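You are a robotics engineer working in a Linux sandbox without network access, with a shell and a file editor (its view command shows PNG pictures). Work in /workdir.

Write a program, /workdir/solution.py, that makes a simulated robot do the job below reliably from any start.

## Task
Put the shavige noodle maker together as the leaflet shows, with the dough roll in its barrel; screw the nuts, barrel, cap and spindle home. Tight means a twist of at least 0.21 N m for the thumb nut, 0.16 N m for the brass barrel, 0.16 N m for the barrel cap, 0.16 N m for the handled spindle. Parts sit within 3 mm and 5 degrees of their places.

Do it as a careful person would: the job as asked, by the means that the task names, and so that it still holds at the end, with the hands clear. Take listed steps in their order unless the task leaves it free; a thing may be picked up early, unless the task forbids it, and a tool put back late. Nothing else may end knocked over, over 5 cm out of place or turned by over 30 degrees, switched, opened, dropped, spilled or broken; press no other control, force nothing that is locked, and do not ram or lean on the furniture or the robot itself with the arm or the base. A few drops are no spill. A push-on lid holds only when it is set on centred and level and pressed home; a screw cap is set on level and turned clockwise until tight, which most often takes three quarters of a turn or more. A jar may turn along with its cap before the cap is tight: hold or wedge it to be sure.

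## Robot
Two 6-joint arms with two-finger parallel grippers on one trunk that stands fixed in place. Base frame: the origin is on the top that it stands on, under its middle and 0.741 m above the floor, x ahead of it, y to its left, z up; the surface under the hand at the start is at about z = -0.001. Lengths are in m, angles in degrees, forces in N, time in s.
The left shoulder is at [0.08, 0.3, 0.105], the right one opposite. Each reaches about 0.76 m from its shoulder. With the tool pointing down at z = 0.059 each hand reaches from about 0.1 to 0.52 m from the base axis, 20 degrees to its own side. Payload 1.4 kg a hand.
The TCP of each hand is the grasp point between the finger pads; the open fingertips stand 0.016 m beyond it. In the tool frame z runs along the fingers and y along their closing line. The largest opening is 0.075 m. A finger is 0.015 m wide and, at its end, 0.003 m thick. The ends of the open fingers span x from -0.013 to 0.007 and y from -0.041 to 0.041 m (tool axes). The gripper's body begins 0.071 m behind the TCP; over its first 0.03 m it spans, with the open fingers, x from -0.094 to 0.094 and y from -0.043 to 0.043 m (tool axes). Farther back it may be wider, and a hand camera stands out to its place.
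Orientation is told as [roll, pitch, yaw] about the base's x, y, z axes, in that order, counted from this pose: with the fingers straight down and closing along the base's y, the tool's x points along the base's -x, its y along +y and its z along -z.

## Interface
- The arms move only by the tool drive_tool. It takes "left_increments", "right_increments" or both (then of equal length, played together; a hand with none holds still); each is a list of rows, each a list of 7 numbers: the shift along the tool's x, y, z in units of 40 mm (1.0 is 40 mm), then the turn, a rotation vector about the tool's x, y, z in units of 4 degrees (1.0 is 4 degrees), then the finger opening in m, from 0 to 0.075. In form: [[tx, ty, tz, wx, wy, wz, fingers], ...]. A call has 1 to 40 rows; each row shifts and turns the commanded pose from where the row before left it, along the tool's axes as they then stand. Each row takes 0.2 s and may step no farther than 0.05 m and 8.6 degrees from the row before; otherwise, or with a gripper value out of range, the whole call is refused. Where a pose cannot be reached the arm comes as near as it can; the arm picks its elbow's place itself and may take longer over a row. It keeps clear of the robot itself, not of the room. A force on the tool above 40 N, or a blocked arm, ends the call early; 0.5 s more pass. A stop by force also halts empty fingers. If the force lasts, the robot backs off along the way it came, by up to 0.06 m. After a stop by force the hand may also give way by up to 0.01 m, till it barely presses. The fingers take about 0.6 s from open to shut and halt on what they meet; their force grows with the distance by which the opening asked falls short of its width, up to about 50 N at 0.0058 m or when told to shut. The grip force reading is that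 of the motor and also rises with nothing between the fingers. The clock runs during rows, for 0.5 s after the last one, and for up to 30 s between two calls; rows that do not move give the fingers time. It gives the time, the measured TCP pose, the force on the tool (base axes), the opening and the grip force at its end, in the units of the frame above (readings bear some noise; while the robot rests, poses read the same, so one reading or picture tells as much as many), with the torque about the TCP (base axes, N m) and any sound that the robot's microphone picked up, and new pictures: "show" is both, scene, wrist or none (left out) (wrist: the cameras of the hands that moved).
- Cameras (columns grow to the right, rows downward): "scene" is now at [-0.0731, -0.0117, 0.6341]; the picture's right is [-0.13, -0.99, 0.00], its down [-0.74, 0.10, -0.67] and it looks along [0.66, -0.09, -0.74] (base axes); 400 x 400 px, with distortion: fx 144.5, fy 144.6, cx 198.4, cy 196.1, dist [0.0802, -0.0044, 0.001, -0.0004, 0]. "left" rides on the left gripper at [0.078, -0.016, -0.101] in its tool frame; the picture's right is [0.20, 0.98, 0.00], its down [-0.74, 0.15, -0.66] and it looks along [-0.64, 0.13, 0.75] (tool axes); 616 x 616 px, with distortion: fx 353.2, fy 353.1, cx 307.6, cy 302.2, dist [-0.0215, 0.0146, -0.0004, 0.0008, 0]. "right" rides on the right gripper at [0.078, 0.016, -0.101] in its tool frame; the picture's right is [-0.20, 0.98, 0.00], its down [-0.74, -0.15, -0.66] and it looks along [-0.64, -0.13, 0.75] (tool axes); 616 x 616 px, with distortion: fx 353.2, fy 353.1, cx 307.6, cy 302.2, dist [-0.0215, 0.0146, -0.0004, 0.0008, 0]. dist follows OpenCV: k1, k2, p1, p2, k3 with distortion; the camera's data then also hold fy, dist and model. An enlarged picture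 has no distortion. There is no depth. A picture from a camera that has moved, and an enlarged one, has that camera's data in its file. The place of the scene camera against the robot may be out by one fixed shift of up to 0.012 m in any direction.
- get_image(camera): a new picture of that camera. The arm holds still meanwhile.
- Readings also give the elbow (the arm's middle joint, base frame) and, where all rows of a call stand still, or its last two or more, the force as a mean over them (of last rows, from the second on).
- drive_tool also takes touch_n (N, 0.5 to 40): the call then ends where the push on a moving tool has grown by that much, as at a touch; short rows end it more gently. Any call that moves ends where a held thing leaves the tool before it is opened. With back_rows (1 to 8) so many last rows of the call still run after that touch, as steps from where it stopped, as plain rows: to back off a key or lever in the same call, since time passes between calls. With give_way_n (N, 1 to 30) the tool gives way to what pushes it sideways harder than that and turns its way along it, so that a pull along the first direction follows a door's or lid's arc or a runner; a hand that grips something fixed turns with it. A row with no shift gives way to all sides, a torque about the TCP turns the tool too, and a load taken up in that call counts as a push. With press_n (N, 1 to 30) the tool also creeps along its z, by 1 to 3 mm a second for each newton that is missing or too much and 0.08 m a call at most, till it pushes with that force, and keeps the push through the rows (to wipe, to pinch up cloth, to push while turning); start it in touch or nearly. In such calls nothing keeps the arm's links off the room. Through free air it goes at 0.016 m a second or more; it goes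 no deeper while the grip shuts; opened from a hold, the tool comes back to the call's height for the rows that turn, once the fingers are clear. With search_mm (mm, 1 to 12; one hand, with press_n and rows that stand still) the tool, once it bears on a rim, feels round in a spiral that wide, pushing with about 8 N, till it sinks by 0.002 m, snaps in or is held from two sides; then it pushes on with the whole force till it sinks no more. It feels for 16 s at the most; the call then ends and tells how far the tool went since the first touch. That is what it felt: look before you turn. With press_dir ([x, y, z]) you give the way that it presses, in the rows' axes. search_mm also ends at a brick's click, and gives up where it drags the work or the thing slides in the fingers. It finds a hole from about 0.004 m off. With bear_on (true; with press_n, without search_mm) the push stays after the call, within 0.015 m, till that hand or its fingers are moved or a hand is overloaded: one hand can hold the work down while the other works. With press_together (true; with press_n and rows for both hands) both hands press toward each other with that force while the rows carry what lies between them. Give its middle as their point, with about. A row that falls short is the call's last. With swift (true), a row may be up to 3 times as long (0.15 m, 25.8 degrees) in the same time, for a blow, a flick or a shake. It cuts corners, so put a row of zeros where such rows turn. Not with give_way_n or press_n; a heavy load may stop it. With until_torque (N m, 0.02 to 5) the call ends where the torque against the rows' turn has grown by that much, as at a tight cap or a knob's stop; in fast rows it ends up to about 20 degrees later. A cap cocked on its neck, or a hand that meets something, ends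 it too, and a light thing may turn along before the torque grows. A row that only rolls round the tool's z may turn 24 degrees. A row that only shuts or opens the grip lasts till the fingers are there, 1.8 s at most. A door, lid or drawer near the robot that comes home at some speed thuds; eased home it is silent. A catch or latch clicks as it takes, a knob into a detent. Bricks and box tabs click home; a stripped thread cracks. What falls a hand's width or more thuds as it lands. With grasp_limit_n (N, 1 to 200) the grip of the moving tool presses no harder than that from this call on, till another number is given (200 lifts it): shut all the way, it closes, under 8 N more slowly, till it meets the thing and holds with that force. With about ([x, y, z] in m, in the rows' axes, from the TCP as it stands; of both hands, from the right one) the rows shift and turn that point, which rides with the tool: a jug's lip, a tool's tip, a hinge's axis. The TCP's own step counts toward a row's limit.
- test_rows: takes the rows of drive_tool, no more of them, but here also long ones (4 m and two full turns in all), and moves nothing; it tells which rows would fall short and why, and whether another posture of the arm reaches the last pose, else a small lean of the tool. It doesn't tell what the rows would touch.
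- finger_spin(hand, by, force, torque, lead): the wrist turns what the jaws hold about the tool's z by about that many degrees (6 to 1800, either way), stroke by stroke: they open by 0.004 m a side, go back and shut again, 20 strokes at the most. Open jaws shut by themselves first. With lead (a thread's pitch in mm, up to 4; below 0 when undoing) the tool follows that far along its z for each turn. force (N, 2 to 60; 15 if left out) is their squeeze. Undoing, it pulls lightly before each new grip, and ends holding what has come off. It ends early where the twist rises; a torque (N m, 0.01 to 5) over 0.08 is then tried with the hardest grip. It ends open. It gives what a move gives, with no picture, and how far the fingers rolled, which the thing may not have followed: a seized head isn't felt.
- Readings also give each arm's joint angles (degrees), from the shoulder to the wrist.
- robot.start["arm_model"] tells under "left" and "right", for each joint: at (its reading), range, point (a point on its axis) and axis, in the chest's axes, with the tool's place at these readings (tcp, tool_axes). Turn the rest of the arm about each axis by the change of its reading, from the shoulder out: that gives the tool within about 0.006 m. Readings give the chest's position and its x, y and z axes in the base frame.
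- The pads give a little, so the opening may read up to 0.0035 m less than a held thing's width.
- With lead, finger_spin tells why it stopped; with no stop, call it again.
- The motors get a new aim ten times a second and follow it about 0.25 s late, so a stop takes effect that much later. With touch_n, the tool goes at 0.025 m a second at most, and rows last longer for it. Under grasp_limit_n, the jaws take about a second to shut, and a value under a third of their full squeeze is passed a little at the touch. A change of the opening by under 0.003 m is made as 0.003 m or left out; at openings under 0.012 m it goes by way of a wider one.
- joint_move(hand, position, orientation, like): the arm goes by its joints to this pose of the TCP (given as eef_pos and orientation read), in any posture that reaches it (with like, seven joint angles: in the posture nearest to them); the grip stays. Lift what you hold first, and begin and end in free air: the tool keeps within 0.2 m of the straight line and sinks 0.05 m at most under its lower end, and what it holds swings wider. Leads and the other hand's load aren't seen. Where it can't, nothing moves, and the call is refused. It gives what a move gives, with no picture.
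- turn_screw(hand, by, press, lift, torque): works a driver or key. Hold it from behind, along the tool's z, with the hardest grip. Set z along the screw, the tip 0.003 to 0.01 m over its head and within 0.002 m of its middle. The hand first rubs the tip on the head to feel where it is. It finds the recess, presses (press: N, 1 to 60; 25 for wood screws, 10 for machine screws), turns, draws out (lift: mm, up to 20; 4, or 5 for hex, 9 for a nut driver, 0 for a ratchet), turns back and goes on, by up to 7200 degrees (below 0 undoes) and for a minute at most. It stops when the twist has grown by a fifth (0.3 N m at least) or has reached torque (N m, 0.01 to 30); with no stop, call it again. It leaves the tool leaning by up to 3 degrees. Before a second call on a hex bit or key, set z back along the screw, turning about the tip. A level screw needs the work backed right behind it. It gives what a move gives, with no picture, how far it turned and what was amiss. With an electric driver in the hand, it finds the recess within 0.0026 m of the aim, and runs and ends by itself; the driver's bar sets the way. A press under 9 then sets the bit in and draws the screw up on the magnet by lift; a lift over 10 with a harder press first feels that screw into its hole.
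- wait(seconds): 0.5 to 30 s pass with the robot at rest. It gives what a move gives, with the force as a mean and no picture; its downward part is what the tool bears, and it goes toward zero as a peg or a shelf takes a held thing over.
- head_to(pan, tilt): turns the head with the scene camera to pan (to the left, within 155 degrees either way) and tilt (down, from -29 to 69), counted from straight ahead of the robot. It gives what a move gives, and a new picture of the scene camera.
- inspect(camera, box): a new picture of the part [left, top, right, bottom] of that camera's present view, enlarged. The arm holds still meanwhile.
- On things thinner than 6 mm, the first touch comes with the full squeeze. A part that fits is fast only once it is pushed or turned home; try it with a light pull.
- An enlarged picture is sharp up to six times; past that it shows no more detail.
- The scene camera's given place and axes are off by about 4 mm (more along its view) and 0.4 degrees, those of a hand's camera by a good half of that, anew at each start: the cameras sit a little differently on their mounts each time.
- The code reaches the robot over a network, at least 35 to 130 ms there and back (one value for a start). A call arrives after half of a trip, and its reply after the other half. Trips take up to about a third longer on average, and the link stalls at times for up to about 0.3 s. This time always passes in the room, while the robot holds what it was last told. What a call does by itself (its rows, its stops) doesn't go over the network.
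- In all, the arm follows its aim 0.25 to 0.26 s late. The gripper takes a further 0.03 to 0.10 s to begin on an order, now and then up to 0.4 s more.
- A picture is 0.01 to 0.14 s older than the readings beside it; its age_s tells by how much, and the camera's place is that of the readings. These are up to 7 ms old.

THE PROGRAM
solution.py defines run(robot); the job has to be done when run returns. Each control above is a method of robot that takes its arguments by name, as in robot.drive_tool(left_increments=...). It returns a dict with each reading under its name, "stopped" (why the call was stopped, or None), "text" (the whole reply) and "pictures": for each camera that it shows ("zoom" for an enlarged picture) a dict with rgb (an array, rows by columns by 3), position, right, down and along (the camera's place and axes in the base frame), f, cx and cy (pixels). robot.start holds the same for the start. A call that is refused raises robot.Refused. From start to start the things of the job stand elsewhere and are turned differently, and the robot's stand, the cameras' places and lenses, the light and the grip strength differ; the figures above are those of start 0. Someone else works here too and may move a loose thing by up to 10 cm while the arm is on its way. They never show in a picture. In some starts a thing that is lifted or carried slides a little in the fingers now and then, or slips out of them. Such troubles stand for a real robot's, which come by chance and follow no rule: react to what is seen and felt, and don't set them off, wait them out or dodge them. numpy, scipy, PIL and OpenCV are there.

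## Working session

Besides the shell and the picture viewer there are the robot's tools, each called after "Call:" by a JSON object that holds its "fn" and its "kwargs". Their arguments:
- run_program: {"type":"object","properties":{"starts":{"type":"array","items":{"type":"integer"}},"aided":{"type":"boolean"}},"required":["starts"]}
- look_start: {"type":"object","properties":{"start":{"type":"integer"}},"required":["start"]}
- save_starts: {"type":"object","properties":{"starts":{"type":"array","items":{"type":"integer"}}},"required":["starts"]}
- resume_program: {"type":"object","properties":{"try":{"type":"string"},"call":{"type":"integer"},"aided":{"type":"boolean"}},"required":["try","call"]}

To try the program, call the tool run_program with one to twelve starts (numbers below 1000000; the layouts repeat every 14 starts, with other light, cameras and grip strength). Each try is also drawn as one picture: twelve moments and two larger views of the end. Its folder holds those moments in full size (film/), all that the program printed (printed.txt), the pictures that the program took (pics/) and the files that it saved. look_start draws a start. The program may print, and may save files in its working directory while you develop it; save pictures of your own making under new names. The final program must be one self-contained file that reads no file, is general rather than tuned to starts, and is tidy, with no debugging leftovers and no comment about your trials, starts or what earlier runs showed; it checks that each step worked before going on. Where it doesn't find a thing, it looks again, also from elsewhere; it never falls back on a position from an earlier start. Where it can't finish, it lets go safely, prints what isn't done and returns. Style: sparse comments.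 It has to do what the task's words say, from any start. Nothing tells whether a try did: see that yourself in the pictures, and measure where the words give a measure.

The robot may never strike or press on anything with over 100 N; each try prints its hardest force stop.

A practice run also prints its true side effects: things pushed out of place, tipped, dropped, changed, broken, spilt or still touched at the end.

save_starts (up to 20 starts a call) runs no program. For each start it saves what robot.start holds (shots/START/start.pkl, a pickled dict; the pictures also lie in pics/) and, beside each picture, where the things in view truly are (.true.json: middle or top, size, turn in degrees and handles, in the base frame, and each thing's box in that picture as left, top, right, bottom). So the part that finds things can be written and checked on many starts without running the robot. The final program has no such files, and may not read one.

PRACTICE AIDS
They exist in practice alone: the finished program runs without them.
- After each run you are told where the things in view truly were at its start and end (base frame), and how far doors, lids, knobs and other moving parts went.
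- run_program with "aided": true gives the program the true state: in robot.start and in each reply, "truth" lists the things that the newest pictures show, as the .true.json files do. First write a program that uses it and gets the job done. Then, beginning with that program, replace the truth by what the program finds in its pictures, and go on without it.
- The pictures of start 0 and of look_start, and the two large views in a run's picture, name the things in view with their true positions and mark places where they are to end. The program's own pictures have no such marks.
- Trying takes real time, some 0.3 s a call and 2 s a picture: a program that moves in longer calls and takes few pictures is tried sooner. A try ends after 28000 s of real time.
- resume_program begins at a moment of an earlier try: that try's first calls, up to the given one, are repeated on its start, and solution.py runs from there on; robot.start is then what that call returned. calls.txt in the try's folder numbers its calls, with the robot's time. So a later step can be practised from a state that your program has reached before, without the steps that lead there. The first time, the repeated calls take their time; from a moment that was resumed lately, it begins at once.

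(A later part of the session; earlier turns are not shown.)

```bash
cd /workdir && cat dev/g_arm.py dev/h_bench.py
```

```text
from f_body import *


def camera_pose(picture):
    return frame(picture["position"], rot(rotvec(np.array([picture[k] for k in ("right", "down", "along")]).T)))


def line(start, end, count=6):
    return np.array([nudged(start, s * gap(start, end)) for s in np.linspace(0, 1, count + 1)[1:]])


class Arm:
    """One arm. Angles and poses are true ones: the readings plus the offsets that the cameras found."""

    FRICTION = np.array([0.24, 0.55, 0.45, 0.55, 0.45, 0.36]) * DEG
    PLAY = np.array([0.14, 0.035, 0.025, 0.035, 0.03, 0.05]) * DEG
    JITTER = 0.18 * DEG

    def __init__(self, robot, side):
        start = robot.start
        self.robot, self.side, self.lens = robot, side, start["pictures"][side]
        self.chain = Chain(start["arm_model"][side], start["chest position"])
        self.offsets, self.links, self.load, self.ready = np.zeros(6), None, None, True
        self.read(start)
        self.mount = self.given_mount = inv(self.chain.forward(self.motors)) @ camera_pose(self.lens)
        self.hull = Hull(self.chain, self.mount[:3, 3])
        self.opening, self.gape, self.aim, self.adrift = min(self.width, OPEN), 0.0, self.motors, True
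        self.friction, self.bias = self.FRICTION, np.zeros(6)

    @property
    def q(self):
        return self.links + self.offsets + self.sag

    @property
    def tool(self):
        return self.chain.forward(self.q)

    def within(self, q):
        return np.clip(q, *(self.chain.limits + np.array([2, -2]) * DEG).T + self.offsets)

    def note(self, reading):
        self.motors = self.chain.inverse(self.chain.stand @ reading)
        self.links = np.clip(self.motors if self.links is None else self.links,
                             self.motors - self.PLAY, self.motors + self.PLAY)
        self.sag = self.chain.droop(self.links)

    def read(self, reply):
        axes = Rotation.from_euler("xyz", reply[self.side + "_orientation"], degrees=True).as_matrix() @ DOWN
        self.note(frame(reply[self.side + "_eef_pos"], axes))
        self.width, self.angles = reply[self.side + "_width"], reply[self.side + "_joint angles"]
        self.force = np.array(reply[self.side + "_contact_force"])
        self.torque = np.array(reply[self.side + "_ft_torque"])

    def regain_aim(self):
        """A stop, or the other arm's joint move, shifts the commanded pose; a joint move on the spot sets it anew."""
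        pose = inv(self.chain.stand) @ self.chain.forward(self.motors)
        angles = Rotation.from_matrix(pose[:3, :3] @ DOWN).as_euler("xyz", degrees=True)
        try:
            reply = self.robot.joint_move(hand=self.side, position=pose[:3, 3].tolist(), orientation=angles.tolist(),
                                          like=list(self.angles))
        except self.robot.Refused:
            return
        self.aim, self.adrift = self.motors, bool(reply["stopped"])
        self.read(reply)

    def send(self, aims, **options):
        """Command these motor angles, one for each row; tells whether a rise in torque ended the move."""
        poses = self.chain.forward(np.vstack([self.aim, aims]))
        steps = inv(poses[:-1]) @ poses[1:]
        rows = np.c_[steps[:, :3, 3] / 0.04, rotvec(steps[:, :3, :3]) / (4 * DEG), np.full(len(aims), self.opening)]
        for first in range(0, len(rows), 40):
            reply = self.robot.drive_tool(**{self.side + "_increments": rows[first:first + 40].tolist()}, **options)
            self.read(reply)
            if reply["stopped"]:
                self.aim, self.adrift = self.motors, True
                if "torque grew" in reply["stopped"]:
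                    return True
                if "left the tool" in reply["stopped"]:
                    self.unload()
                raise Trouble(reply["stopped"])
        self.aim = aims[-1]
        return False

    def follow(self, path, pace=1.0, free=True, **options):
        """Go through the joint angles of path, leading each joint by its friction."""
        path = np.vstack([self.q, path])
        if self.chain.margin(path[1:] - self.offsets).min() < 0:
            raise Trouble("a pose is out of reach")
        dense = np.vstack([path[:1]] + [np.linspace(a, b, 9)[1:] for a, b in zip(path, path[1:])])
        poses = self.chain.forward(dense)
        steps = inv(poses[:-1]) @ poses[1:]
        effort = np.maximum(norm(steps[:, :3, 3], axis=1) / 0.036, norm(rotvec(steps[:, :3, :3]), axis=1) / (7 * DEG))
        done = np.r_[0, np.cumsum(effort + 1e-9)] / pace
        count = int(done[-1] + 0.8 * min(done[-1], 1.25)) + 1
        shares = np.minimum(1, 0.5 + np.minimum(np.arange(count), np.arange(count)[::-1]))
        marks = np.r_[0, np.cumsum(shares)] / shares.sum() * done[-1]
        way = np.array([np.interp(marks, done, column) for column in dense.T]).T
        way -= self.offsets + self.chain.droop(way)
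        lead, aims = np.zeros(6), []
        for before, after in zip(way, way[1:]):
            lead = np.clip(lead + (after - before) / (0.25 * DEG), -1, 1)
            aim = after + self.bias + lead * (self.friction + self.PLAY)
            aims += self.rows_to(aims[-1] if aims else self.aim, aim, 3 if "swift" in options else 1)
        stopped = self.send(aims, **options)
        if free and abs(self.aim - self.motors).max() > 6 * DEG:
            self.aim, self.adrift = self.motors, True
            raise Trouble("the %s arm did not get where it was sent" % self.side)
        if free and pace < 0.6:
            self.learn(lead)
        return stopped

    def rows_to(self, start, end, stride=1):
        twist = gap(self.chain.forward(start), self.chain.forward(end)) / stride
        return list(np.linspace(start, end, int(max(norm(twist[:3]) / 0.048, norm(twist[3:]) / (8.4 * DEG))) + 2)[1:])

    def learn(self, lead):
        """Keep track of how far friction and a load hold the joints off their command."""
        surprise = (abs(lead) == 1) * (self.aim - self.motors - self.bias - lead * self.friction)
        self.friction = np.clip(self.friction + 0.08 * lead * surprise, 0.5 * self.FRICTION, 1.6 * self.FRICTION)
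        if self.load:
            self.bias = self.bias + 0.3 * surprise

    def straight(self, pose, pace=1.0, free=True, **options):
        return self.follow(self.chain.inverse(line(self.tool, pose)), pace, free, **options)

    def nudge(self, pose, twist, tolerance, free=True):
        """Move a pose that rides with the tool by a small twist, with as few joints as that takes."""
        ride = inv(self.tool) @ pose
        effect = np.array([gap(pose, T @ ride) for T in self.chain.forward(self.q + 1e-6 * np.eye(6))]).T
        effect, wanted = effect / 1e-6 / tolerance[:, None], twist / tolerance
        used = effect * (np.arange(1, 64)[:, None, None] >> np.arange(6) & 1)
        squares = np.swapaxes(used, 1, 2) @ used
        moves = np.linalg.solve(squares + np.eye(6) / (10 * DEG) ** 2, (wanted @ used)[..., None])
        cost = (((used @ moves)[..., 0] - wanted) ** 2).sum(1) + np.einsum("nii", squares) * (0.6 * self.JITTER) ** 2
        move = moves[cost.argmin(), :, 0]
        way = np.sign(move)
        strain = np.clip(way * (self.aim - self.motors - self.bias), 0.85 * self.friction,
                         (5 if free else 1.6) * self.friction)
        slack = way * self.PLAY - abs(way) * (self.motors - self.links)
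        self.send(self.rows_to(self.aim, self.motors + self.bias + move + slack + way * strain))
        if free:
            self.learn(way)

    def open(self, width):
        self.opening, self.gape = min(width, OPEN), 0.0
        self.send([self.aim])

    def shut(self, force):
        self.opening, self.gape = 0.0, max(self.opening, self.gape)
        self.send([self.aim], grasp_limit_n=force)

    def unload(self):
        part, self.load, self.bias = self.load, None, np.zeros(6)
        if part:
            part.pose, part.solids = self.tool @ part.grip, SHAPES[part.kind]
from g_arm import *


class Thing:
    def __init__(self, kind, pose):
        self.kind, self.solids, self.pose = kind, SHAPES[kind], pose
        self.skin, self.sure = SKINS[kind], True
        self.middle = (self.skin.max(0) + self.skin.min(0)) / 2 * Z
        self.reach = norm(self.skin - self.middle, axis=1).max()

    @property
    def centre(self):
        return apply(self.pose, self.middle)


SKINS = {kind: np.vstack([s.skin(6 * MM) for s in solids]) for kind, solids in SHAPES.items()}
HULLS = {kind: [p[ConvexHull(p).vertices] for p in (s.skin(3 * MM) for s in solids)] for kind, solids in SHAPES.items()}
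PERIODS = {"base": 120, "collar": 120, "spindle": 180}


class Bench:
    """What is known of the table and the things on it, and the ways of the arms among them."""

    FAR = 0.03
    CELL = 0.008

    def __init__(self, robot):
        self.robot, self.table = robot, 0.0
        self.arms = [Arm(robot, side) for side in ("left", "right")]
        self.plates = [Thing("plate", frame(arm.chain.points[0] * (1, 1, 0))) for arm in self.arms]
        self.things, self.clutter, self.corner = list(self.plates), np.ones((2, 2, 2)), np.zeros(3)
        self.lens, self.scene_fix = robot.start["pictures"]["scene"], np.eye(4)

    def other(self, arm):
        return self.arms[arm is self.arms[0]]

    def room(self, balls, skip=()):
        """For each set of balls, how far it keeps from the things, counted up to FAR."""
        flat, owner = balls.reshape(-1, 4), np.repeat(np.arange(len(balls)), balls.shape[1])
        room = ndimage.map_coordinates(self.clutter, (flat[:, :3] - self.corner).T / self.CELL, order=1, mode="nearest")
        room, low, high = (room - flat[:, 3]).reshape(len(balls), -1).min(1, initial=self.FAR), flat.min(0), flat.max(0)
        for thing in self.things:
            centre, reach = thing.centre, thing.reach + self.FAR
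            if thing in skip or norm(np.clip(centre, low[:3], high[:3]) - centre) > reach + high[3]:
                continue
            near = np.flatnonzero(abs(flat[:, 2] - centre[2]) < reach + flat[:, 3])
            near = near[norm(flat[near, :3] - centre, axis=1) < reach + flat[near, 3]]
            local = apply(inv(thing.pose), flat[near, :3]) + Z * 0.006 * (thing.kind == "saucer")
            for solid in thing.solids:
                np.minimum.at(room, owner[near], solid.distance(local) - flat[near, 3])
        return room

    def clearance(self, arm, q, hand, skip=(), alone=False):
        """For each row of joint angles, the least distance to anything; the fingertips may come closer to the table."""
        result, other = np.full(len(q), -1.0), self.other(arm)
        fixed = [POLE] + other.hull.balls(other.q, other.hull.hand(other.width)[::-9])[:1 if alone else 6]
        reached = np.flatnonzero(arm.chain.margin(q - arm.offsets) > 1.5 * DEG)
        for rows in np.array_split(reached, len(reached) // 64 + 1) if len(reached) else ():
            links = arm.hull.balls(q[rows], hand)
            balls = np.concatenate(links[2:], 1)
            outer = np.concatenate(links[3:5] + [links[5][:, hand[:, 3] > 2 * MM], links[5][:, ::12]], 1)
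            heights = balls[..., 2] - balls[..., 3] - self.table
            heights[:, -len(hand):] += 0.006 * (norm(hand[:, :3], axis=1) < 0.05)
            result[rows] = np.min([self.room(balls, skip), heights.min(1),
                                   apart(outer, np.concatenate(links[:2], 1)) + 0.004,
                                   apart(np.concatenate([links[2], outer], 1), np.vstack(fixed)) + 0.004], 0)
        return result

    def hand(self, arm):
        """The balls of a hand with what it holds."""
        balls = arm.hull.hand(arm.width if arm.load else arm.opening)
        if arm.load:
            balls = np.vstack([balls, np.insert(apply(arm.load.grip, arm.load.skin[::3]), 3, 2 * MM, 1)])
        return balls

    def route(self, arm, goal):
        """Joint angles to pass on the way to goal, keeping well clear but for the two ends."""
        hand, skip = self.hand(arm), [arm.load]
        if arm.chain.margin(goal - arm.offsets) < 1.5 * DEG:
            raise Blocked("a pose is out of reach")
        ends = np.array([arm.within(arm.q), goal])
        places, slack = arm.chain.forward(ends)[:, :3, 3], self.clearance(arm, ends, hand, skip)

        def passable(q):
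            points = arm.chain.forward(q)[:, :3, 3]
            away = norm(points[:, None] - places, axis=2)
            good = points[:, 2] > np.minimum(self.table + 0.11, (places[:, 2] - 0.02 + 0.6 * away).min(1))
            need = np.minimum(0.022, (slack - 0.003 + 0.15 * away).min(1))
            good[good] = self.clearance(arm, q[good], hand, skip) >= need[good]
            return good

        def joined(a, b):
            way = np.linspace(a, b, int(norm((b - a) * [1, 1, 1, .6, .6, .4]) / (2.5 * DEG)) + 2)
            return passable(way[3::7]).all() and passable(way).all()

        if joined(*ends):
            return ends[1:]
        trees, rng = [[ends[:1]], [ends[1:]]], np.random.default_rng(0)
        vias = np.array([arm.chain.raised(q, height) for height in (0.04, 0.1, 0.18) for q in ends])
        for scale in (10, 20, 30, 45, 60, 60):
            vias = vias[passable(vias) & (abs(arm.chain.inverse(arm.chain.forward(vias)) - vias).max(1) < 1e-3)]
            for via in vias[:14]:
                ways = [next((np.vstack([way, via]) for way in sorted(tree, key=lambda w: norm(w[-1] - via))[:4]
                              if joined(way[-1], via)), None) for tree in trees]
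                if all(way is not None for way in ways):
                    way = [*ways[0], *ways[1][-2::-1]]
                    for k in range(len(way) - 2, 0, -1):
                        if len(way) > 3 and joined(way[k - 1], way[k + 1]):
                            del way[k]
                    return way[1:]
                for tree, way in zip(trees, ways):
                    tree += [] if way is None else [way]
            vias = np.linspace(*ends, 80) + rng.normal(0, scale * DEG, (80, 6)) * [.6, 1, 1, 1, .5, .5]
            vias = vias[norm(vias[:, None] - ends, axis=2).sum(1).argsort()]
        raise Blocked("no clear way for the %s arm" % arm.side)

    def travel(self, arm, goal):
        for _ in range(2):
            if arm.adrift:
                arm.regain_aim()
            self.other(arm).adrift = True
            arm.follow(self.route(arm, goal))
            arm.adrift = norm(gap(arm.tool, arm.chain.forward(goal))[:3]) > 6 * MM
            self.log("arrived", gap(arm.tool, arm.chain.forward(goal)) / TWIST, "ADRIFT" * int(arm.adrift))
            if not arm.adrift:
                break

    def escape(self, arm, tool, least=5):
        """Joint angles, a centimetre apart, that lead from a tool pose out into the open."""
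        start, back, options = arm.chain.inverse(tool), -tool[:3, 2], []
        if np.isnan(start).any():
            raise Trouble("a pose is out of reach")
        for direction in (Z, unit(Z + back), back, unit(back * (1, 1, 0.1))):
            way = [start]
            for _ in range(12):
                q = arm.chain.inverse(shifted(arm.chain.forward(way[-1]), 0.01 * direction))
                reached = arm.chain.margin(q - arm.offsets) > 3 * DEG
                way.append(q if reached else arm.within(arm.chain.raised(way[-1], 0.01)))
            room = self.clearance(arm, np.array(way), self.hand(arm), [arm.load])
            end = least + np.minimum(room[least:], 0.012).argmax()
            loss = np.maximum(min(room[0], 0.004) - room[:end + 1], 0).sum() + 0.2 * max(0.012 - room[end], 0)
            options.append((loss, way[:end + 1]))
            if loss < 0.5 * MM:
                break
        return min(options, key=lambda option: option[0])[1]

    def close_in(self, arm, tool, least=5):
        way = self.escape(arm, tool, least)
        if abs(way[-1] - arm.q).max() > 6 * DEG:
            self.travel(arm, way[-1])
        arm.follow(way[::-1], 0.45)

    def withdraw(self, arm):
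        arm.follow(self.escape(arm, arm.tool)[1:], 0.5)

    def camera(self, arm):
        return arm.tool @ arm.mount if arm else self.scene_fix @ camera_pose(self.lens)

    def raw_pixels(self, arm, points):
        lens, c = arm.lens if arm else self.lens, apply(inv(self.camera(arm)), points)
        x = np.clip(c[:, :2] / np.maximum(c[:, 2:], 0.01), -2, 2)
        r2 = (x ** 2).sum(1, keepdims=True)
        return x * (1 + lens["dist"][0] * r2 + lens["dist"][1] * r2 ** 2) * lens["f"] + [lens["cx"], lens["cy"]]

    def look(self, arm, points):
        """An enlarged view of the points, by the camera of that arm or, for None, the scene camera."""
        size = len((arm.lens if arm else self.lens)["rgb"])
        u = np.clip(self.raw_pixels(arm, points), 0, size)
        half = max(np.ptp(u, axis=0).max() / 2, size / 12)
        middle = np.clip((u.max(0) + u.min(0)) / 2, half, size - half)
        corners = [int(round(v)) for v in np.r_[middle - half, middle + half]]
        picture = self.robot.inspect(camera=arm.side if arm else "scene", box=corners)["pictures"]["zoom"]
        if arm:
            arm.note(camera_pose(picture) @ inv(arm.given_mount))
        pose = self.camera(arm) if arm else self.scene_fix @ camera_pose(picture)
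        return View(picture["rgb"], picture["f"], (picture["cx"], picture["cy"]), pose,
                    gripper(arm.tool, arm.width) if arm else [])
```

```bash
cd /workdir && cat dev/b_solids.py dev/c_shapes.py dev/d_vision.py dev/i_sight.py
```

```text
from a_geom import *


class Turned:
    """A solid of revolution. Profile rows: radius and height in mm, and how well that rim shows."""

    def __init__(self, profile, at=np.eye(4), flank=1.0):
        profile = np.array(profile, float)
        self.r, self.z, self.weight = profile[:, 0] * MM, profile[:, 1] * MM, profile[:, 2]
        self.dr, self.dz = np.roll(self.r, -1) - self.r, np.roll(self.z, -1) - self.z
        self.normal = unit(np.c_[self.dz, -self.dr])
        self.at, self.back, self.flank = at, inv(at), flank
        self.middle = Z * (self.z.max() + self.z.min()) / 2
        self.reach = np.hypot(self.r.max(), np.ptp(self.z) / 2)

    def ring(self, r, z, angle):
        r, z, angle = np.broadcast_arrays(r, z, angle)
        return apply(self.at, np.c_[r * np.cos(angle), r * np.sin(angle), z])

    def edges(self, eye, step):
        """Rows of point, tangent and weight along the rims and flanks."""
        eye, rows = apply(self.back, eye), [np.zeros((0, 7))]
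        lift = 2e-5 * unit(self.normal + np.roll(self.normal, 1, 0))
        for k in np.flatnonzero(self.weight):
            n = int(np.clip(2 * np.pi * self.r[k] / step, 10, 160))
            angle = np.arange(n) * 2 * np.pi / n
            along = np.c_[-np.sin(angle), np.cos(angle), 0 * angle] @ self.at[:3, :3].T
            rows.append(np.c_[self.ring(self.r[k] + lift[k, 0], self.z[k] + lift[k, 1], angle), along,
                              np.full(n, self.weight[k])])
        for k in np.flatnonzero((self.dz > 2.5 * MM) & (self.flank > 0)):
            nr, nz = self.normal[k]
            cos = (nr * self.r[k] - nz * (eye[2] - self.z[k])) / (nr * np.hypot(*eye[:2]) + 1e-12)
            if abs(cos) < 1:
                n = max(2, int(self.dz[k] * np.hypot(*eye[:2]) / norm(eye) / step))
                s = (np.arange(n) + 0.5) / n
                for sign in (-1, 1):
                    p = self.ring(self.r[k] + s * self.dr[k] + 2e-5, self.z[k] + s * self.dz[k],
                                  heading(eye) + sign * np.arccos(cos))
                    rows.append(np.c_[p, np.tile(unit(p[-1] - p[0]), (n, 1)), np.full(n, self.flank)])
        return np.vstack(rows)

    def hides(self, eye, points):
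        p = apply(self.back, points)
        d = apply(self.back, eye) - p
        hidden = norm(np.cross(p - self.middle, unit(d)), axis=1) < self.reach
        p, d = p[hidden].T[..., None], d[hidden].T[..., None]
        flat = self.dz == 0
        with np.errstate(all="ignore"):
            t = (self.z[flat] - p[2]) / d[2]
            s = (np.hypot(p[0] + t * d[0], p[1] + t * d[1]) - self.r[flat]) / self.dr[flat]
            hit = ((t > 0) & (t < 1) & (s >= 0) & (s <= 1)).any(1)
            z, dz, slope = self.z[~flat], self.dz[~flat], self.dr[~flat] / self.dz[~flat]
            r, dr = self.r[~flat] + slope * (p[2] - z), slope * d[2]
            a, b = d[0] ** 2 + d[1] ** 2 - dr ** 2, p[0] * d[0] + p[1] * d[1] - r * dr
            root = np.sqrt(b ** 2 - a * (p[0] ** 2 + p[1] ** 2 - r ** 2))
            for t in ((root - b) / a, (-root - b) / a):
                s = (p[2] + t * d[2] - z) / dz
                hit |= ((t > 0) & (t < 1) & (s >= 0) & (s <= 1)).any(1)
        hidden[hidden] = hit
        return hidden

    def skin(self, step):
        rings = []
        for r, z, dr, dz, out in zip(self.r, self.z, self.dr, self.dz, 1e-4 * self.normal):
            n = int(np.ceil(np.hypot(dr, dz) / step)) if r + dr / 2 > 0 else 0
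            for s in (np.arange(n) + 0.5) / max(n, 1):
                m = max(4, int(2 * np.pi * (r + s * dr) / step))
                rings.append(self.ring(r + s * dr + out[0], z + s * dz + out[1], np.arange(m) * 2 * np.pi / m))
        return np.vstack(rings)

    def distance(self, points):
        p = apply(self.back, points)
        r, z = np.hypot(p[..., :1], p[..., 1:2]) - self.r, p[..., 2:] - self.z
        s = np.clip((r * self.dr + z * self.dz) / (self.dr ** 2 + self.dz ** 2), 0, 1)
        crossings = ((z >= 0) != (z >= self.dz)) & ((r * self.dz - z * self.dr) * self.dz < 0)
        return np.hypot(r - s * self.dr, z - s * self.dz).min(-1) * (1 - 2 * (crossings.sum(-1) % 2))


class Block:
    """A convex solid from its corners in mm; lines name the pairs of corners whose edges show."""

    def __init__(self, corners, at=np.eye(4), lines=()):
        self.corners = apply(at, np.array(corners, float) * MM)
        hull = ConvexHull(self.corners)
        self.planes, self.faces, self.lines = np.unique(hull.equations.round(7), axis=0), hull.simplices, lines

    def edges(self, eye, step):
        rows = [np.zeros((0, 7))]
        for line in self.lines:
            a, b = self.corners[list(line)]
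            n = max(2, int(norm(b - a) / step))
            p = a + np.outer((np.arange(n) + 0.5) / n, b - a)
            rows.append(np.c_[p + 2e-3 * (p - self.corners.mean(0)), np.tile(unit(b - a), (n, 1)), np.ones(n)])
        return np.vstack(rows)

    def hides(self, eye, points):
        near, far = points @ self.planes[:, :3].T + self.planes[:, 3], self.planes @ np.r_[eye, 1]
        t = near / np.where(near == far, 1e-12, near - far)
        enter, leave = np.where(near > 0, t, 0).max(1), np.where(far > 0, t, 1).min(1)
        return (enter < leave) & ~((near > 0) & (far > 0)).any(1)

    def skin(self, step):
        points = [self.corners]
        for a, b, c in self.corners[self.faces]:
            n = int(max(norm(b - a), norm(c - a), norm(c - b)) / step) + 1
            i, j = np.triu_indices(n + 1)
            points.append(a + np.outer(i / n, b - a) + np.outer(1 - j / n, c - a))
        points = np.vstack(points)
        return points[np.unique(np.round(points / step), axis=0, return_index=True)[1]]

    def distance(self, points):
        return (points @ self.planes[:, :3].T + self.planes[:, 3]).max(-1)


class Group:
    """Solids set at a pose within a larger body."""

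    def __init__(self, solids, at):
        self.solids, self.at, self.back = solids, at, inv(at)

    def edges(self, eye, step):
        rows = np.vstack([s.edges(apply(self.back, eye), step) for s in self.solids])
        return np.c_[apply(self.at, rows[:, :3]), rows[:, 3:6] @ self.at[:3, :3].T, rows[:, 6]]

    def hides(self, eye, points):
        return hidden([(self.solids, self.at)], eye, points)


def box(xs, ys, zs):
    return [(x, y, z) for x in xs for y in ys for z in zs]


def hidden(bodies, eye, points):
    """Which points lie behind one of the bodies, given as (solids, pose)."""
    mask = np.zeros(len(points), bool)
    for solids, pose in bodies:
        back = inv(pose)
        local_eye, local = apply(back, eye), apply(back, points)
        for solid in solids:
            mask[~mask] = solid.hides(local_eye, local[~mask])
    return mask
from b_solids import *

THIRDS = [frame(R=rot(Z * a * DEG)) for a in (0, 120, 240)]
STUDS = [T @ frame((0.066, 0, 0)) for T in THIRDS]
ACROSS = frame((0, 0, 0.0665), rot(Y * np.pi / 2))
SHAPES = {
    "base": [Turned([(0, 0, 0), (84, 0, 0), (85, 1.3, .4), (85, 10, 1), (83, 12, .5), (0, 12, 0)]),
             Turned([(32.1, 12.1, .4), (36.8, 12.1, .3), (36.8, 15.3, 0), (36.2, 16, .5), (33.6, 16, .5),
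                     (32.1, 14.4, .5)], flank=0)]
    + [Turned([(0, 12.1, 0), (4, 12.1, .5), (4, 77.5, 0), (0, 77.5, 0)], T, .7) for T in STUDS]
    + [Turned([(0, 77.5, 0), (4, 77.5, 3), (4, 93, 0), (3, 95, 3), (0, 95, 0)], T, 3) for T in STUDS],
    "cup": [Turned([(0, 0, 0), (29.5, 0, .3), (31, 1.6, .5), (31, 29.2, .4), (30.4, 30, 1), (29, 30, .5),
                    (28.3, 29.2, .4), (28.3, 2.7, 0), (0, 2.7, 0)], flank=.3)],
    "leg": [Turned([(4.65, 1.5, 1), (6.15, 0, .5), (11.4, 0, .3), (12, 0.6, 1), (12, 59.3, .5), (11.4, 60, .5),
                    (6.15, 60, .5), (4.65, 58.5, 1)])],
    "collar": [Turned([(18, 0, 0), (29.7, 0.3, 1), (29.7, 8, 1), (24.6, 8, 0), (24.6, 19, .3), (24, 20, .5),
                       (22.4, 20, .3), (21.2, 19, .5), (21.2, 16, 0), (18, 16, .5)])]
    + [Turned([(4.8, 0.3, .5), (13, 0.3, 1), (13, 7.4, 1), (12.4, 8, 0), (5.4, 8, 0), (4.8, 7.4, 2)], T) for T in STUDS]
    + [Block(box((28, 57), (-8.8, 8.8), (0.3, 7.2)), T, [(0, 4), (1, 5), (2, 6), (3, 7)]) for T in THIRDS],
    "nut": [Turned([(4.4, 1, .3), (5.4, 0, .5), (8.3, 0, .5), (9, 0.7, .2), (9, 5, 0), (13.3, 5, .6), (13.85, 5.7, .3),
                    (13.85, 15.2, .2), (13.27, 16, 1), (4.85, 16, .6), (4.4, 15.4, .6)], flank=.2)],
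    "sieve": [Turned([(0, 0, 0), (19.5, 0, .3), (20.5, 1, .4), (20.5, 12, 1), (17.5, 12, .5), (17.5, 3, 0), (0, 3, 0)],
                     flank=.2)],
    "barrel": [Turned([(26, 0, .5), (29.3, 0.2, 1), (29.3, 12.3, .5), (28.6, 12.5, 0), (28.6, 15.2, 0), (27.9, 16, .5),
                       (24.5, 16.1, .5), (24.5, 74.5, 0), (24, 75, 1), (22.5, 75, .5), (21.5, 74, 1),
                       (21.5, 12, 0), (26, 12, 0)])],
    "dough": [Turned([(0, 0, 0), (15, 0, 0), (18, 3, 1), (19, 6.4, 0), (19, 32.4, 0), (18, 36, 1), (0, 36, 0)])],
    "piston": [Turned([(0, 0, 0), (19, 0, .3), (20.5, 1.5, 1), (20.5, 13, 1), (19.5, 14, .5), (0, 14, 0)]),
               Turned([(0, 14, 0), (7, 14, 0), (7, 24.5, 1), (6, 25.5, 1), (0, 25.5, 0)], flank=.2)],
    "cap": [Turned([(26, 0, .5), (29.3, 0.7, 1), (29.3, 20.5, .4), (28.9, 21, 0), (28.9, 24.2, .6), (28.2, 25, 1),
                    (12, 25, .2), (12, 40.2, .6), (11.3, 41, 1), (8, 41, .5), (6.65, 39.3, 1), (6.65, 21, 0),
                    (26, 21, 0)])],
    "holder": [Turned([(0, 0, 0), (25.75, 0.5, 1), (25.75, 35, 1), (24.75, 36, 0), (7.75, 36, .5), (6.75, 35, 1),
                       (6.75, 6, 0), (0, 6, 0)])],
    "spindle": [Turned([(0, -52, 0), (5, -52, 1), (7.5, -48.75, 0), (8.3, -31, 0), (7, -10, 0), (7, 10, 0), (8.3, 31, 0),
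                        (7.5, 48.75, 0), (5, 52, 1), (0, 52, 0)], ACROSS),
                Turned([(0, 0, 0), (5, 0, 1), (6, 1, 0), (6, 56.5, 0), (10, 56.5, 1), (10, 75, .5), (8, 77, .5),
                        (0, 77, 0)], flank=.7)],
    "saucer": [Turned([(0, 0, 0), (40, 0, .3), (40, 4, 1), (0, 4, 0)], flank=0)],
    "plate": [Block(box((-42, 42), (-107, 107), (-10, 4))), Block(box((-36, 36), (-100, 100), (0, 20)))],
}
from c_shapes import *


class View:
    """An undistorted picture, the pose of its camera and the bodies that may stand in the way."""

    BINS = 12

    def __init__(self, rgb, f, centre, pose, screens=(), valid=None):
        self.rgb, self.f, self.centre, self.pose = rgb, f, np.array(centre, float), pose
        self.screens = list(screens)
        self.valid = np.ones(rgb.shape[:2], bool) if valid is None else valid
        smooth = cv2.GaussianBlur(np.sqrt(rgb.astype(np.float32) + 8), (0, 0), 0.8)
        self.gx, self.gy = (cv2.Scharr(smooth, cv2.CV_32F, k, 1 - k) / 32 for k in (1, 0))
        self.grain = max(0.03, np.median(norm(self.gx[::3, ::3], axis=2)[self.valid[::3, ::3]]))
        self.maps = {}

    def behind(self, screens):
        twin = copy.copy(self)
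        twin.screens = self.screens + screens
        return twin

    def project(self, points):
        c = (points - self.pose[:3, 3]) @ self.pose[:3, :3]
        return c[..., :2] / np.maximum(c[..., 2:], 1e-4) * self.f + self.centre

    def on_plane(self, pixels, z):
        x = (np.asarray(pixels, float) - self.centre) / self.f
        rays = np.concatenate([x, np.ones_like(x[..., :1])], -1) @ self.pose[:3, :3].T
        return self.pose[:3, 3] + rays * (z - self.pose[2, 3]) / rays[..., 2:]

    def sees(self, points):
        u, v = np.round(self.project(points)).astype(int).T
        seen = (u > 2) & (v > 2) & (u < self.valid.shape[1] - 3) & (v < self.valid.shape[0] - 3)
        seen[seen] = self.valid[v[seen], u[seen]]
        seen[seen] = ~hidden(self.screens, self.pose[:3, 3], points[seen])
        return seen

    def edge_maps(self, cell):
        """For each direction, how near an edge of that direction is, on a grid of cell pixels."""
        if cell not in self.maps:
            xx, yy, xy = (cv2.GaussianBlur(cv2.transform(a * b, np.ones((1, 3))), (0, 0), 0.7) for a, b in
                          ((self.gx, self.gx), (self.gy, self.gy), (self.gx, self.gy)))
            power, angle = cv2.cartToPolar(xx - yy, 2 * xy)
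            strength, maps = power / (power + float(4.5 * self.grain) ** 2), []
            for k in range(self.BINS):
                m = strength * np.exp(4 * np.cos(angle - 2 * np.pi * k / self.BINS) - 4)
                m = cv2.dilate(m, np.ones((cell | 1, cell | 1)))[::cell, ::cell]
                maps.append(np.pad(cv2.GaussianBlur(m, (0, 0), 0.8), 1))
            self.maps[cell] = np.array(maps)
        return self.maps[cell]

    def edges_across(self, pixels, normals, reach):
        """Offsets and strengths of the edges met along each normal."""
        steps = np.arange(-reach - 1, reach + 2)
        where = (pixels[:, None] + steps[:, None] * normals[:, None]).astype(np.float32)
        gx, gy = (cv2.remap(g, where, None, cv2.INTER_LINEAR) for g in (self.gx, self.gy))
        nx, ny = normals.T[..., None, None]
        across, along = norm(gx * nx + gy * ny, axis=2), norm(gy * nx - gx * ny, axis=2)
        a, b, c = across[:, :-2], across[:, 1:-1], across[:, 2:]
        power = np.maximum(b ** 2 - 4 * along[:, 1:-1] ** 2, 0) * (b > a) * (b >= c)
        offsets = steps[1:-1] + np.clip((c - a) / np.maximum(4 * b - 2 * a - 2 * c, 1e-6), -0.5, 0.5)
        return offsets, power / (power + (3 * self.grain) ** 2)


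class Outline:
    """The edges of a body as one view should show them."""

    def __init__(self, solids, pose, view, spacing=5):
        eye = view.pose[:3, 3]
        local_eye = apply(inv(pose), eye)
        rows = np.vstack([s.edges(local_eye, spacing * norm(local_eye) / view.f) for s in solids])
        rows = rows[~hidden([(solids, np.eye(4))], local_eye, rows[:, :3])]
        self.whole = rows[:, 6].sum()
        rows = rows[view.sees(apply(pose, rows[:, :3]))]
        self.points, self.weights = apply(pose, rows[:, :3]), rows[:, 6]
        self.pixels = view.project(self.points)
        along = view.project(self.points + 1e-5 * rows[:, 3:6] @ pose[:3, :3].T) - self.pixels
        self.normals = unit(along[:, ::-1] * [1, -1])
        self.bins = np.round(heading(self.normals.T) / np.pi * View.BINS).astype(int) % View.BINS
        moves = [*np.eye(3)] + [np.cross(axis, self.points - pose[:3, 3]) for axis in np.eye(3)]
        self.flow = np.stack([(view.project(self.points + 1e-6 * m) - self.pixels) / 1e-6 for m in moves], -1)


class Fit:
    """A body's pose pulled onto the edges in some views.

    score is the share of its unhidden edges that the pictures show, seen the share that is unhidden, length
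    their summed weight, and info the inverse covariance that the pictures give for a twist of the pose.
    """

    def __init__(self, solids, pose, prior, views, widths=(4, 1.6, 0.8), start=None):
        self.pose = pose if start is None else start
        self.score, self.seen, self.length, self.info = 0.0, 0.0, 0.0, np.zeros((6, 6))
        stiffness = inv(prior + 1e-12 * np.eye(6))
        for width in widths:
            lines = [(Outline(solids, self.pose, v), v) for v in views]
            whole = sum(o.whole for o, _ in lines)
            lines = [(o, v) for o, v in lines if len(o.weights) > 5]
            if not lines:
                self.score = self.seen = 0.0
                return
            found = [v.edges_across(o.pixels, o.normals, int(3 * width) + 2) for o, v in lines]
            offsets, strengths = (np.vstack(column) for column in zip(*found))
            slope = np.vstack([np.einsum("nk,nkj->nj", o.normals, o.flow) for o, _ in lines])
            weights = np.concatenate([o.weights for o, _ in lines])
            trust = min(1.0, 60 / weights.sum())
            away, twist = gap(pose, self.pose), np.zeros(6)
            for sigma in np.maximum(width * np.array([1, 1, 0.85, 0.7, 0.6, 0.5, 0.5]), 0.7):
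                misses = offsets - (slope @ twist)[:, None]
                likely = strengths * np.exp(-0.5 * (misses / sigma) ** 2)
                total = likely.sum(1)
                pull = weights * trust / (total + 0.15) / max(sigma / 1.4, 0.7) ** 2
                self.info = slope.T @ (slope * (pull * total)[:, None])
                push = slope.T @ (pull * (likely * misses).sum(1)) - stiffness @ (away + twist)
                twist = twist + np.linalg.solve(self.info + stiffness, push)
            self.pose = nudged(self.pose, twist)
            misses = offsets - (slope @ twist)[:, None]
            self.score = np.average((strengths * np.exp(-0.5 * (misses / 1.3) ** 2)).max(1), weights=weights)
            self.length, self.seen = weights.sum(), weights.sum() / whole


def spread(shift, turn):
    """A covariance from deviations in mm and degrees, one for all axes or one for each."""
    return np.diag(np.r_[np.ones(3) * shift * MM, np.ones(3) * turn * DEG] ** 2)


def slide(solids, pose, prior, view, cell, keep):
    """The best places for a body's outline when it is slid over the picture, as (score, pose)."""
    line = Outline(solids, pose, view, 3 + cell)
    if len(line.weights) < 8:
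        return []
    pick = slice(None, None, len(line.weights) // 260 + 1)
    flow = np.average(line.flow, 0, line.weights)
    scatter = flow @ prior @ flow.T + np.eye(2)
    limit = np.minimum(3 * np.sqrt(np.diag(scatter)), 300) // cell + 1
    grid = cell * np.stack(np.meshgrid(*(np.arange(-n, n + 1) for n in limit)), -1)
    far = np.einsum("...i,ij,...j", grid, inv(scatter), grid)
    gain, near = prior @ flow.T @ inv(scatter), far < 10
    maps = view.edge_maps(cell)
    where = (line.pixels[pick, :, None] + line.flow[pick] @ gain @ grid[near].T) / cell + 1.5
    u, v = (np.clip(where[:, k], 0, maps.shape[2 - k] - 1).astype(int) for k in (0, 1))
    score = np.zeros(far.shape)
    score[near] = np.average(maps[line.bins[pick, None], v, u], 0, line.weights[pick]) * (1 - 0.008 * far[near])
    peaks = np.argwhere((score == ndimage.maximum_filter(score, 5)) & (score > 0.75 * score.max()))
    peaks = sorted(map(tuple, peaks), key=lambda at: -score[at])[:keep]
    return [(score[at], nudged(pose, gain @ grid[at])) for at in peaks]


def locate(solids, guesses, prior, views, cell=4, keep=3):
    """The best fit of a body near any of the guessed poses."""
    starts = [(score, guess, start) for guess in guesses
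              for score, start in slide(solids, guess, prior, views[0], cell, keep)]
    starts = sorted(starts, key=lambda s: -s[0])[:keep] or [(0, guesses[0], guesses[0])]
    widths = (1.2 * cell, 0.6 * cell, 1.4, 0.8)
    return max((Fit(solids, guess, prior, views, widths, start) for _, guess, start in starts),
               key=lambda fit: fit.score)


def shake(solids, fit, prior, view):
    """Better a fit that may have caught on wrong edges, by random jumps of some pixels in all its freedoms."""
    rng = np.random.default_rng(0)
    for reach in (20, 10, 14, 7):
        line = Outline(solids, fit.pose, view, 10)
        if len(line.weights) < 8:
            break
        slope, shares = np.einsum("nk,nkj->nj", line.normals, line.flow), line.weights / line.weights.sum()
        stiffness = slope.T @ (slope * shares[:, None]) * 6 / reach ** 2 + inv(prior + 1e-12 * np.eye(6))
        jumps = rng.normal(size=(4000, 6)) @ inv(np.linalg.cholesky(stiffness))
        strengths = view.edges_across(line.pixels, line.normals, 4 * reach)[1]
        strengths = ndimage.gaussian_filter1d(ndimage.maximum_filter1d(strengths, reach // 2 | 1), reach / 6)
        steps = np.clip(slope @ jumps.T + 4 * reach + 0.5, 0, 8 * reach).astype(int)
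        best = np.argsort(shares @ np.take_along_axis(strengths, steps, 1))[-4:]
        fit = max([fit] + [Fit(solids, nudged(fit.pose, jump), prior, [view], (reach / 3, reach / 5, 1.4, 0.8))
                           for jump in jumps[best]], key=lambda f: f.score)
    return fit
from h_bench import *


def around(things, margin):
    points = np.vstack([apply(thing.pose, thing.skin[::5]) for thing in things])
    return np.vstack([points + margin * axis for axis in np.vstack([np.eye(3), -np.eye(3)])])


def in_line(eye, a, b):
    rays = np.array([a.centre, b.centre]) - eye
    return norm(unit(rays[0]) - unit(rays[1])) < ((a.reach, b.reach) / norm(rays, axis=1)).sum()


class Sight(Bench):
    """Measuring things with the cameras, and the arms' errors with them."""

    def __init__(self, robot):
        super().__init__(robot)
        self.built, self.sightings, self.fingers = [], [], {}

    @property
    def base(self):
        return self.built[0]

    def match(self, thing, view, prior, guesses=(), anchor=None, thorough=False):
        """Fit a thing near any of the guesses or, without them, from where it is thought to be; nothing is moved."""
        eye = view.pose[:3, 3]
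        view = view.behind([(t.solids, t.pose) for t in self.things if t is not thing and in_line(eye, t, thing)])
        if not len(guesses):
            return Fit(thing.solids, thing.pose if anchor is None else anchor, prior, [view], start=thing.pose)
        scale = view.f / norm(thing.centre - eye) * np.sqrt(prior[:2, :2].max())
        fit = locate(thing.solids, guesses, prior, [view], int(np.clip(scale / 7, 2, 8)))
        return shake(thing.solids, fit, prior, view) if thorough else fit

    def shift(self, things, pose):
        change = pose @ inv(things[0].pose)
        for thing in things:
            thing.pose = change @ thing.pose

    def viewpoints(self, arm, point, near, far, lowest, count=600):
        """Joint angles from which the hand's camera has the point well in its picture."""
        rng = np.random.default_rng(1)
        yaw = heading(point - arm.chain.points[0]) + rng.uniform(-110, 110, count) * DEG
        axes = grip_axes(yaw, rng.uniform(-20, 45, count) * DEG) @ rot(np.outer(rng.uniform(-30, 30, count) * DEG, X))
        seen = apply(arm.mount, np.outer(rng.uniform(near, far, count), unit(np.array([0, -0.42, 1]))))
        poses = frame(point - np.einsum("nij,nj->ni", axes, seen), axes)
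        q = arm.chain.inverse(poses[poses[:, 2, 3] > self.table + lowest])
        q = q[arm.chain.margin(q) > 7 * DEG]
        return q[self.clearance(arm, q, self.hand(arm), [arm.load]) >= self.FAR]

    def sight_base(self, arm, view, prior):
        pose, ray = self.base.pose, unit(self.base.centre - view.pose[:3, 3])
        guesses = [nudged(pose, np.r_[far * ray, roll * ray] * np.sqrt(np.diag(prior)))
                   for far in range(-2, 3) for roll in range(-2, 3)]
        fit = self.match(self.base, view, prior, guesses, thorough=True)
        self.debug("base", view, [self.base], fit)
        if fit.score < 0.5 or fit.seen < 0.4:
            return False
        scatter = inv(fit.info + inv(spread(30, 10))) + spread(0.4, 0.15)
        self.sightings.append((arm, arm.links + arm.sag if arm else None, inv(self.camera(arm)) @ fit.pose,
                               inv(np.linalg.cholesky(scatter))))
        self.reconcile()
        return True

    def sight_fingers(self, arm):
        view = self.look(arm, apply(arm.tool, np.array(box((-25, 12), (-50, 50), (-15, 22))) * MM))
        view.screens, tip = [], arm.tool @ frame(TIP)
        fit = locate([Group(*body) for body in gripper(frame(-TIP), arm.width)[:2]], [tip], spread(3, 0.2), [view])
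        self.log("fingers", fit.score, apply(inv(tip), fit.pose[:3, 3]) / MM)
        if fit.score > 0.5:
            self.fingers.setdefault(arm, []).append(apply(inv(view.pose), fit.pose[:3, 3]))

    def reconcile(self):
        """Solve for the poses of base, scene camera and arms, the joints' offsets and the cameras' mounts."""
        arm_sizes = [np.array([12, 5, 3, 0.4, 0.8, 0.5]) * TWIST, np.array([0, 0.4, 0.6, 2.5, 2, 2]) * DEG,
                     np.array([2.3, 2, 2.5, 0.2, 0.2, 0.2]) * TWIST]
        sizes = np.array([(30, 30, 30, 0, 0, 6) * TWIST, (6, 6, 6, 0.3, 0.3, 0.3) * TWIST] + 2 * arm_sizes)
        base, scene = frame(self.base.pose[:3, 3], rot(Z * heading(self.base.pose[:3, 0]))), camera_pose(self.lens)

        def misses(x):
            twists = x.reshape(sizes.shape) * sizes
            self.base.pose, self.scene_fix = nudged(base, twists[0]), nudged(scene, twists[1]) @ inv(scene)
            for arm, (stand, offsets, mount) in zip(self.arms, (twists[2:5], twists[5:])):
                arm.offsets, arm.mount = offsets, nudged(arm.given_mount, mount)
                arm.chain.stand = nudged(frame(arm.chain.points[0]), stand) @ frame(-arm.chain.points[0])
            cameras = {None: iter([self.scene_fix @ scene] * len(self.sightings))}
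            for arm in {s[0] for s in self.sightings} - {None}:
                q = np.array([s[1] for s in self.sightings if s[0] is arm]) + arm.offsets
                cameras[arm] = iter(arm.chain.forward(q) @ arm.mount)
            errors = [weight @ gap(self.base.pose, next(cameras[arm]) @ seen) for arm, _, seen, weight in self.sightings]
            return np.concatenate([x] + [e / (1 + e @ e / 60) ** 0.25 for e in errors]
                                  + [(apply(arm.mount, np.median(tips, 0)) - TIP) / (0.3 * MM)
                                     for arm, tips in self.fingers.items()])

        left = misses(least_squares(misses, np.zeros(sizes.size), method="lm", xtol=1e-4).x)
        self.log("reconcile", left[48:48 + 6 * len(self.sightings)].reshape(-1, 6).std(0), self.base.pose[:3, 3] / MM)
        self.table = self.base.pose[2, 3]
        for plate, arm in zip(self.plates, self.arms):
            plate.pose = arm.chain.stand @ frame(arm.chain.points[0] * (1, 1, 0))

    def calibrate(self, arm):
        choices = self.viewpoints(arm, self.base.centre - 0.02 * Z, 0.21, 0.5, 0.15, 1500)
        visited, good = [], 0
        while good < 8 and len(visited) < min(14, len(choices)):
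            novelty = norm(choices[:, None] - (visited or [arm.q]), axis=2).min(1)
            visited.append(choices[novelty.argmax() if visited else novelty.argmin()])
            try:
                self.travel(arm, arm.within(visited[-1]))
            except Blocked:
                continue
            if len(self.fingers.get(arm, ())) < 5:
                self.sight_fingers(arm)
            shift = 13 if good < 2 else 6
            good += self.sight_base(arm, self.look(arm, around([self.base], 2.5 * shift * MM)), spread(shift, shift / 3.3))
        arm.ready = good >= 4
        self.log(arm.side, "offsets", arm.offsets / DEG, "mount", gap(arm.given_mount, arm.mount)[:3] / MM)
```

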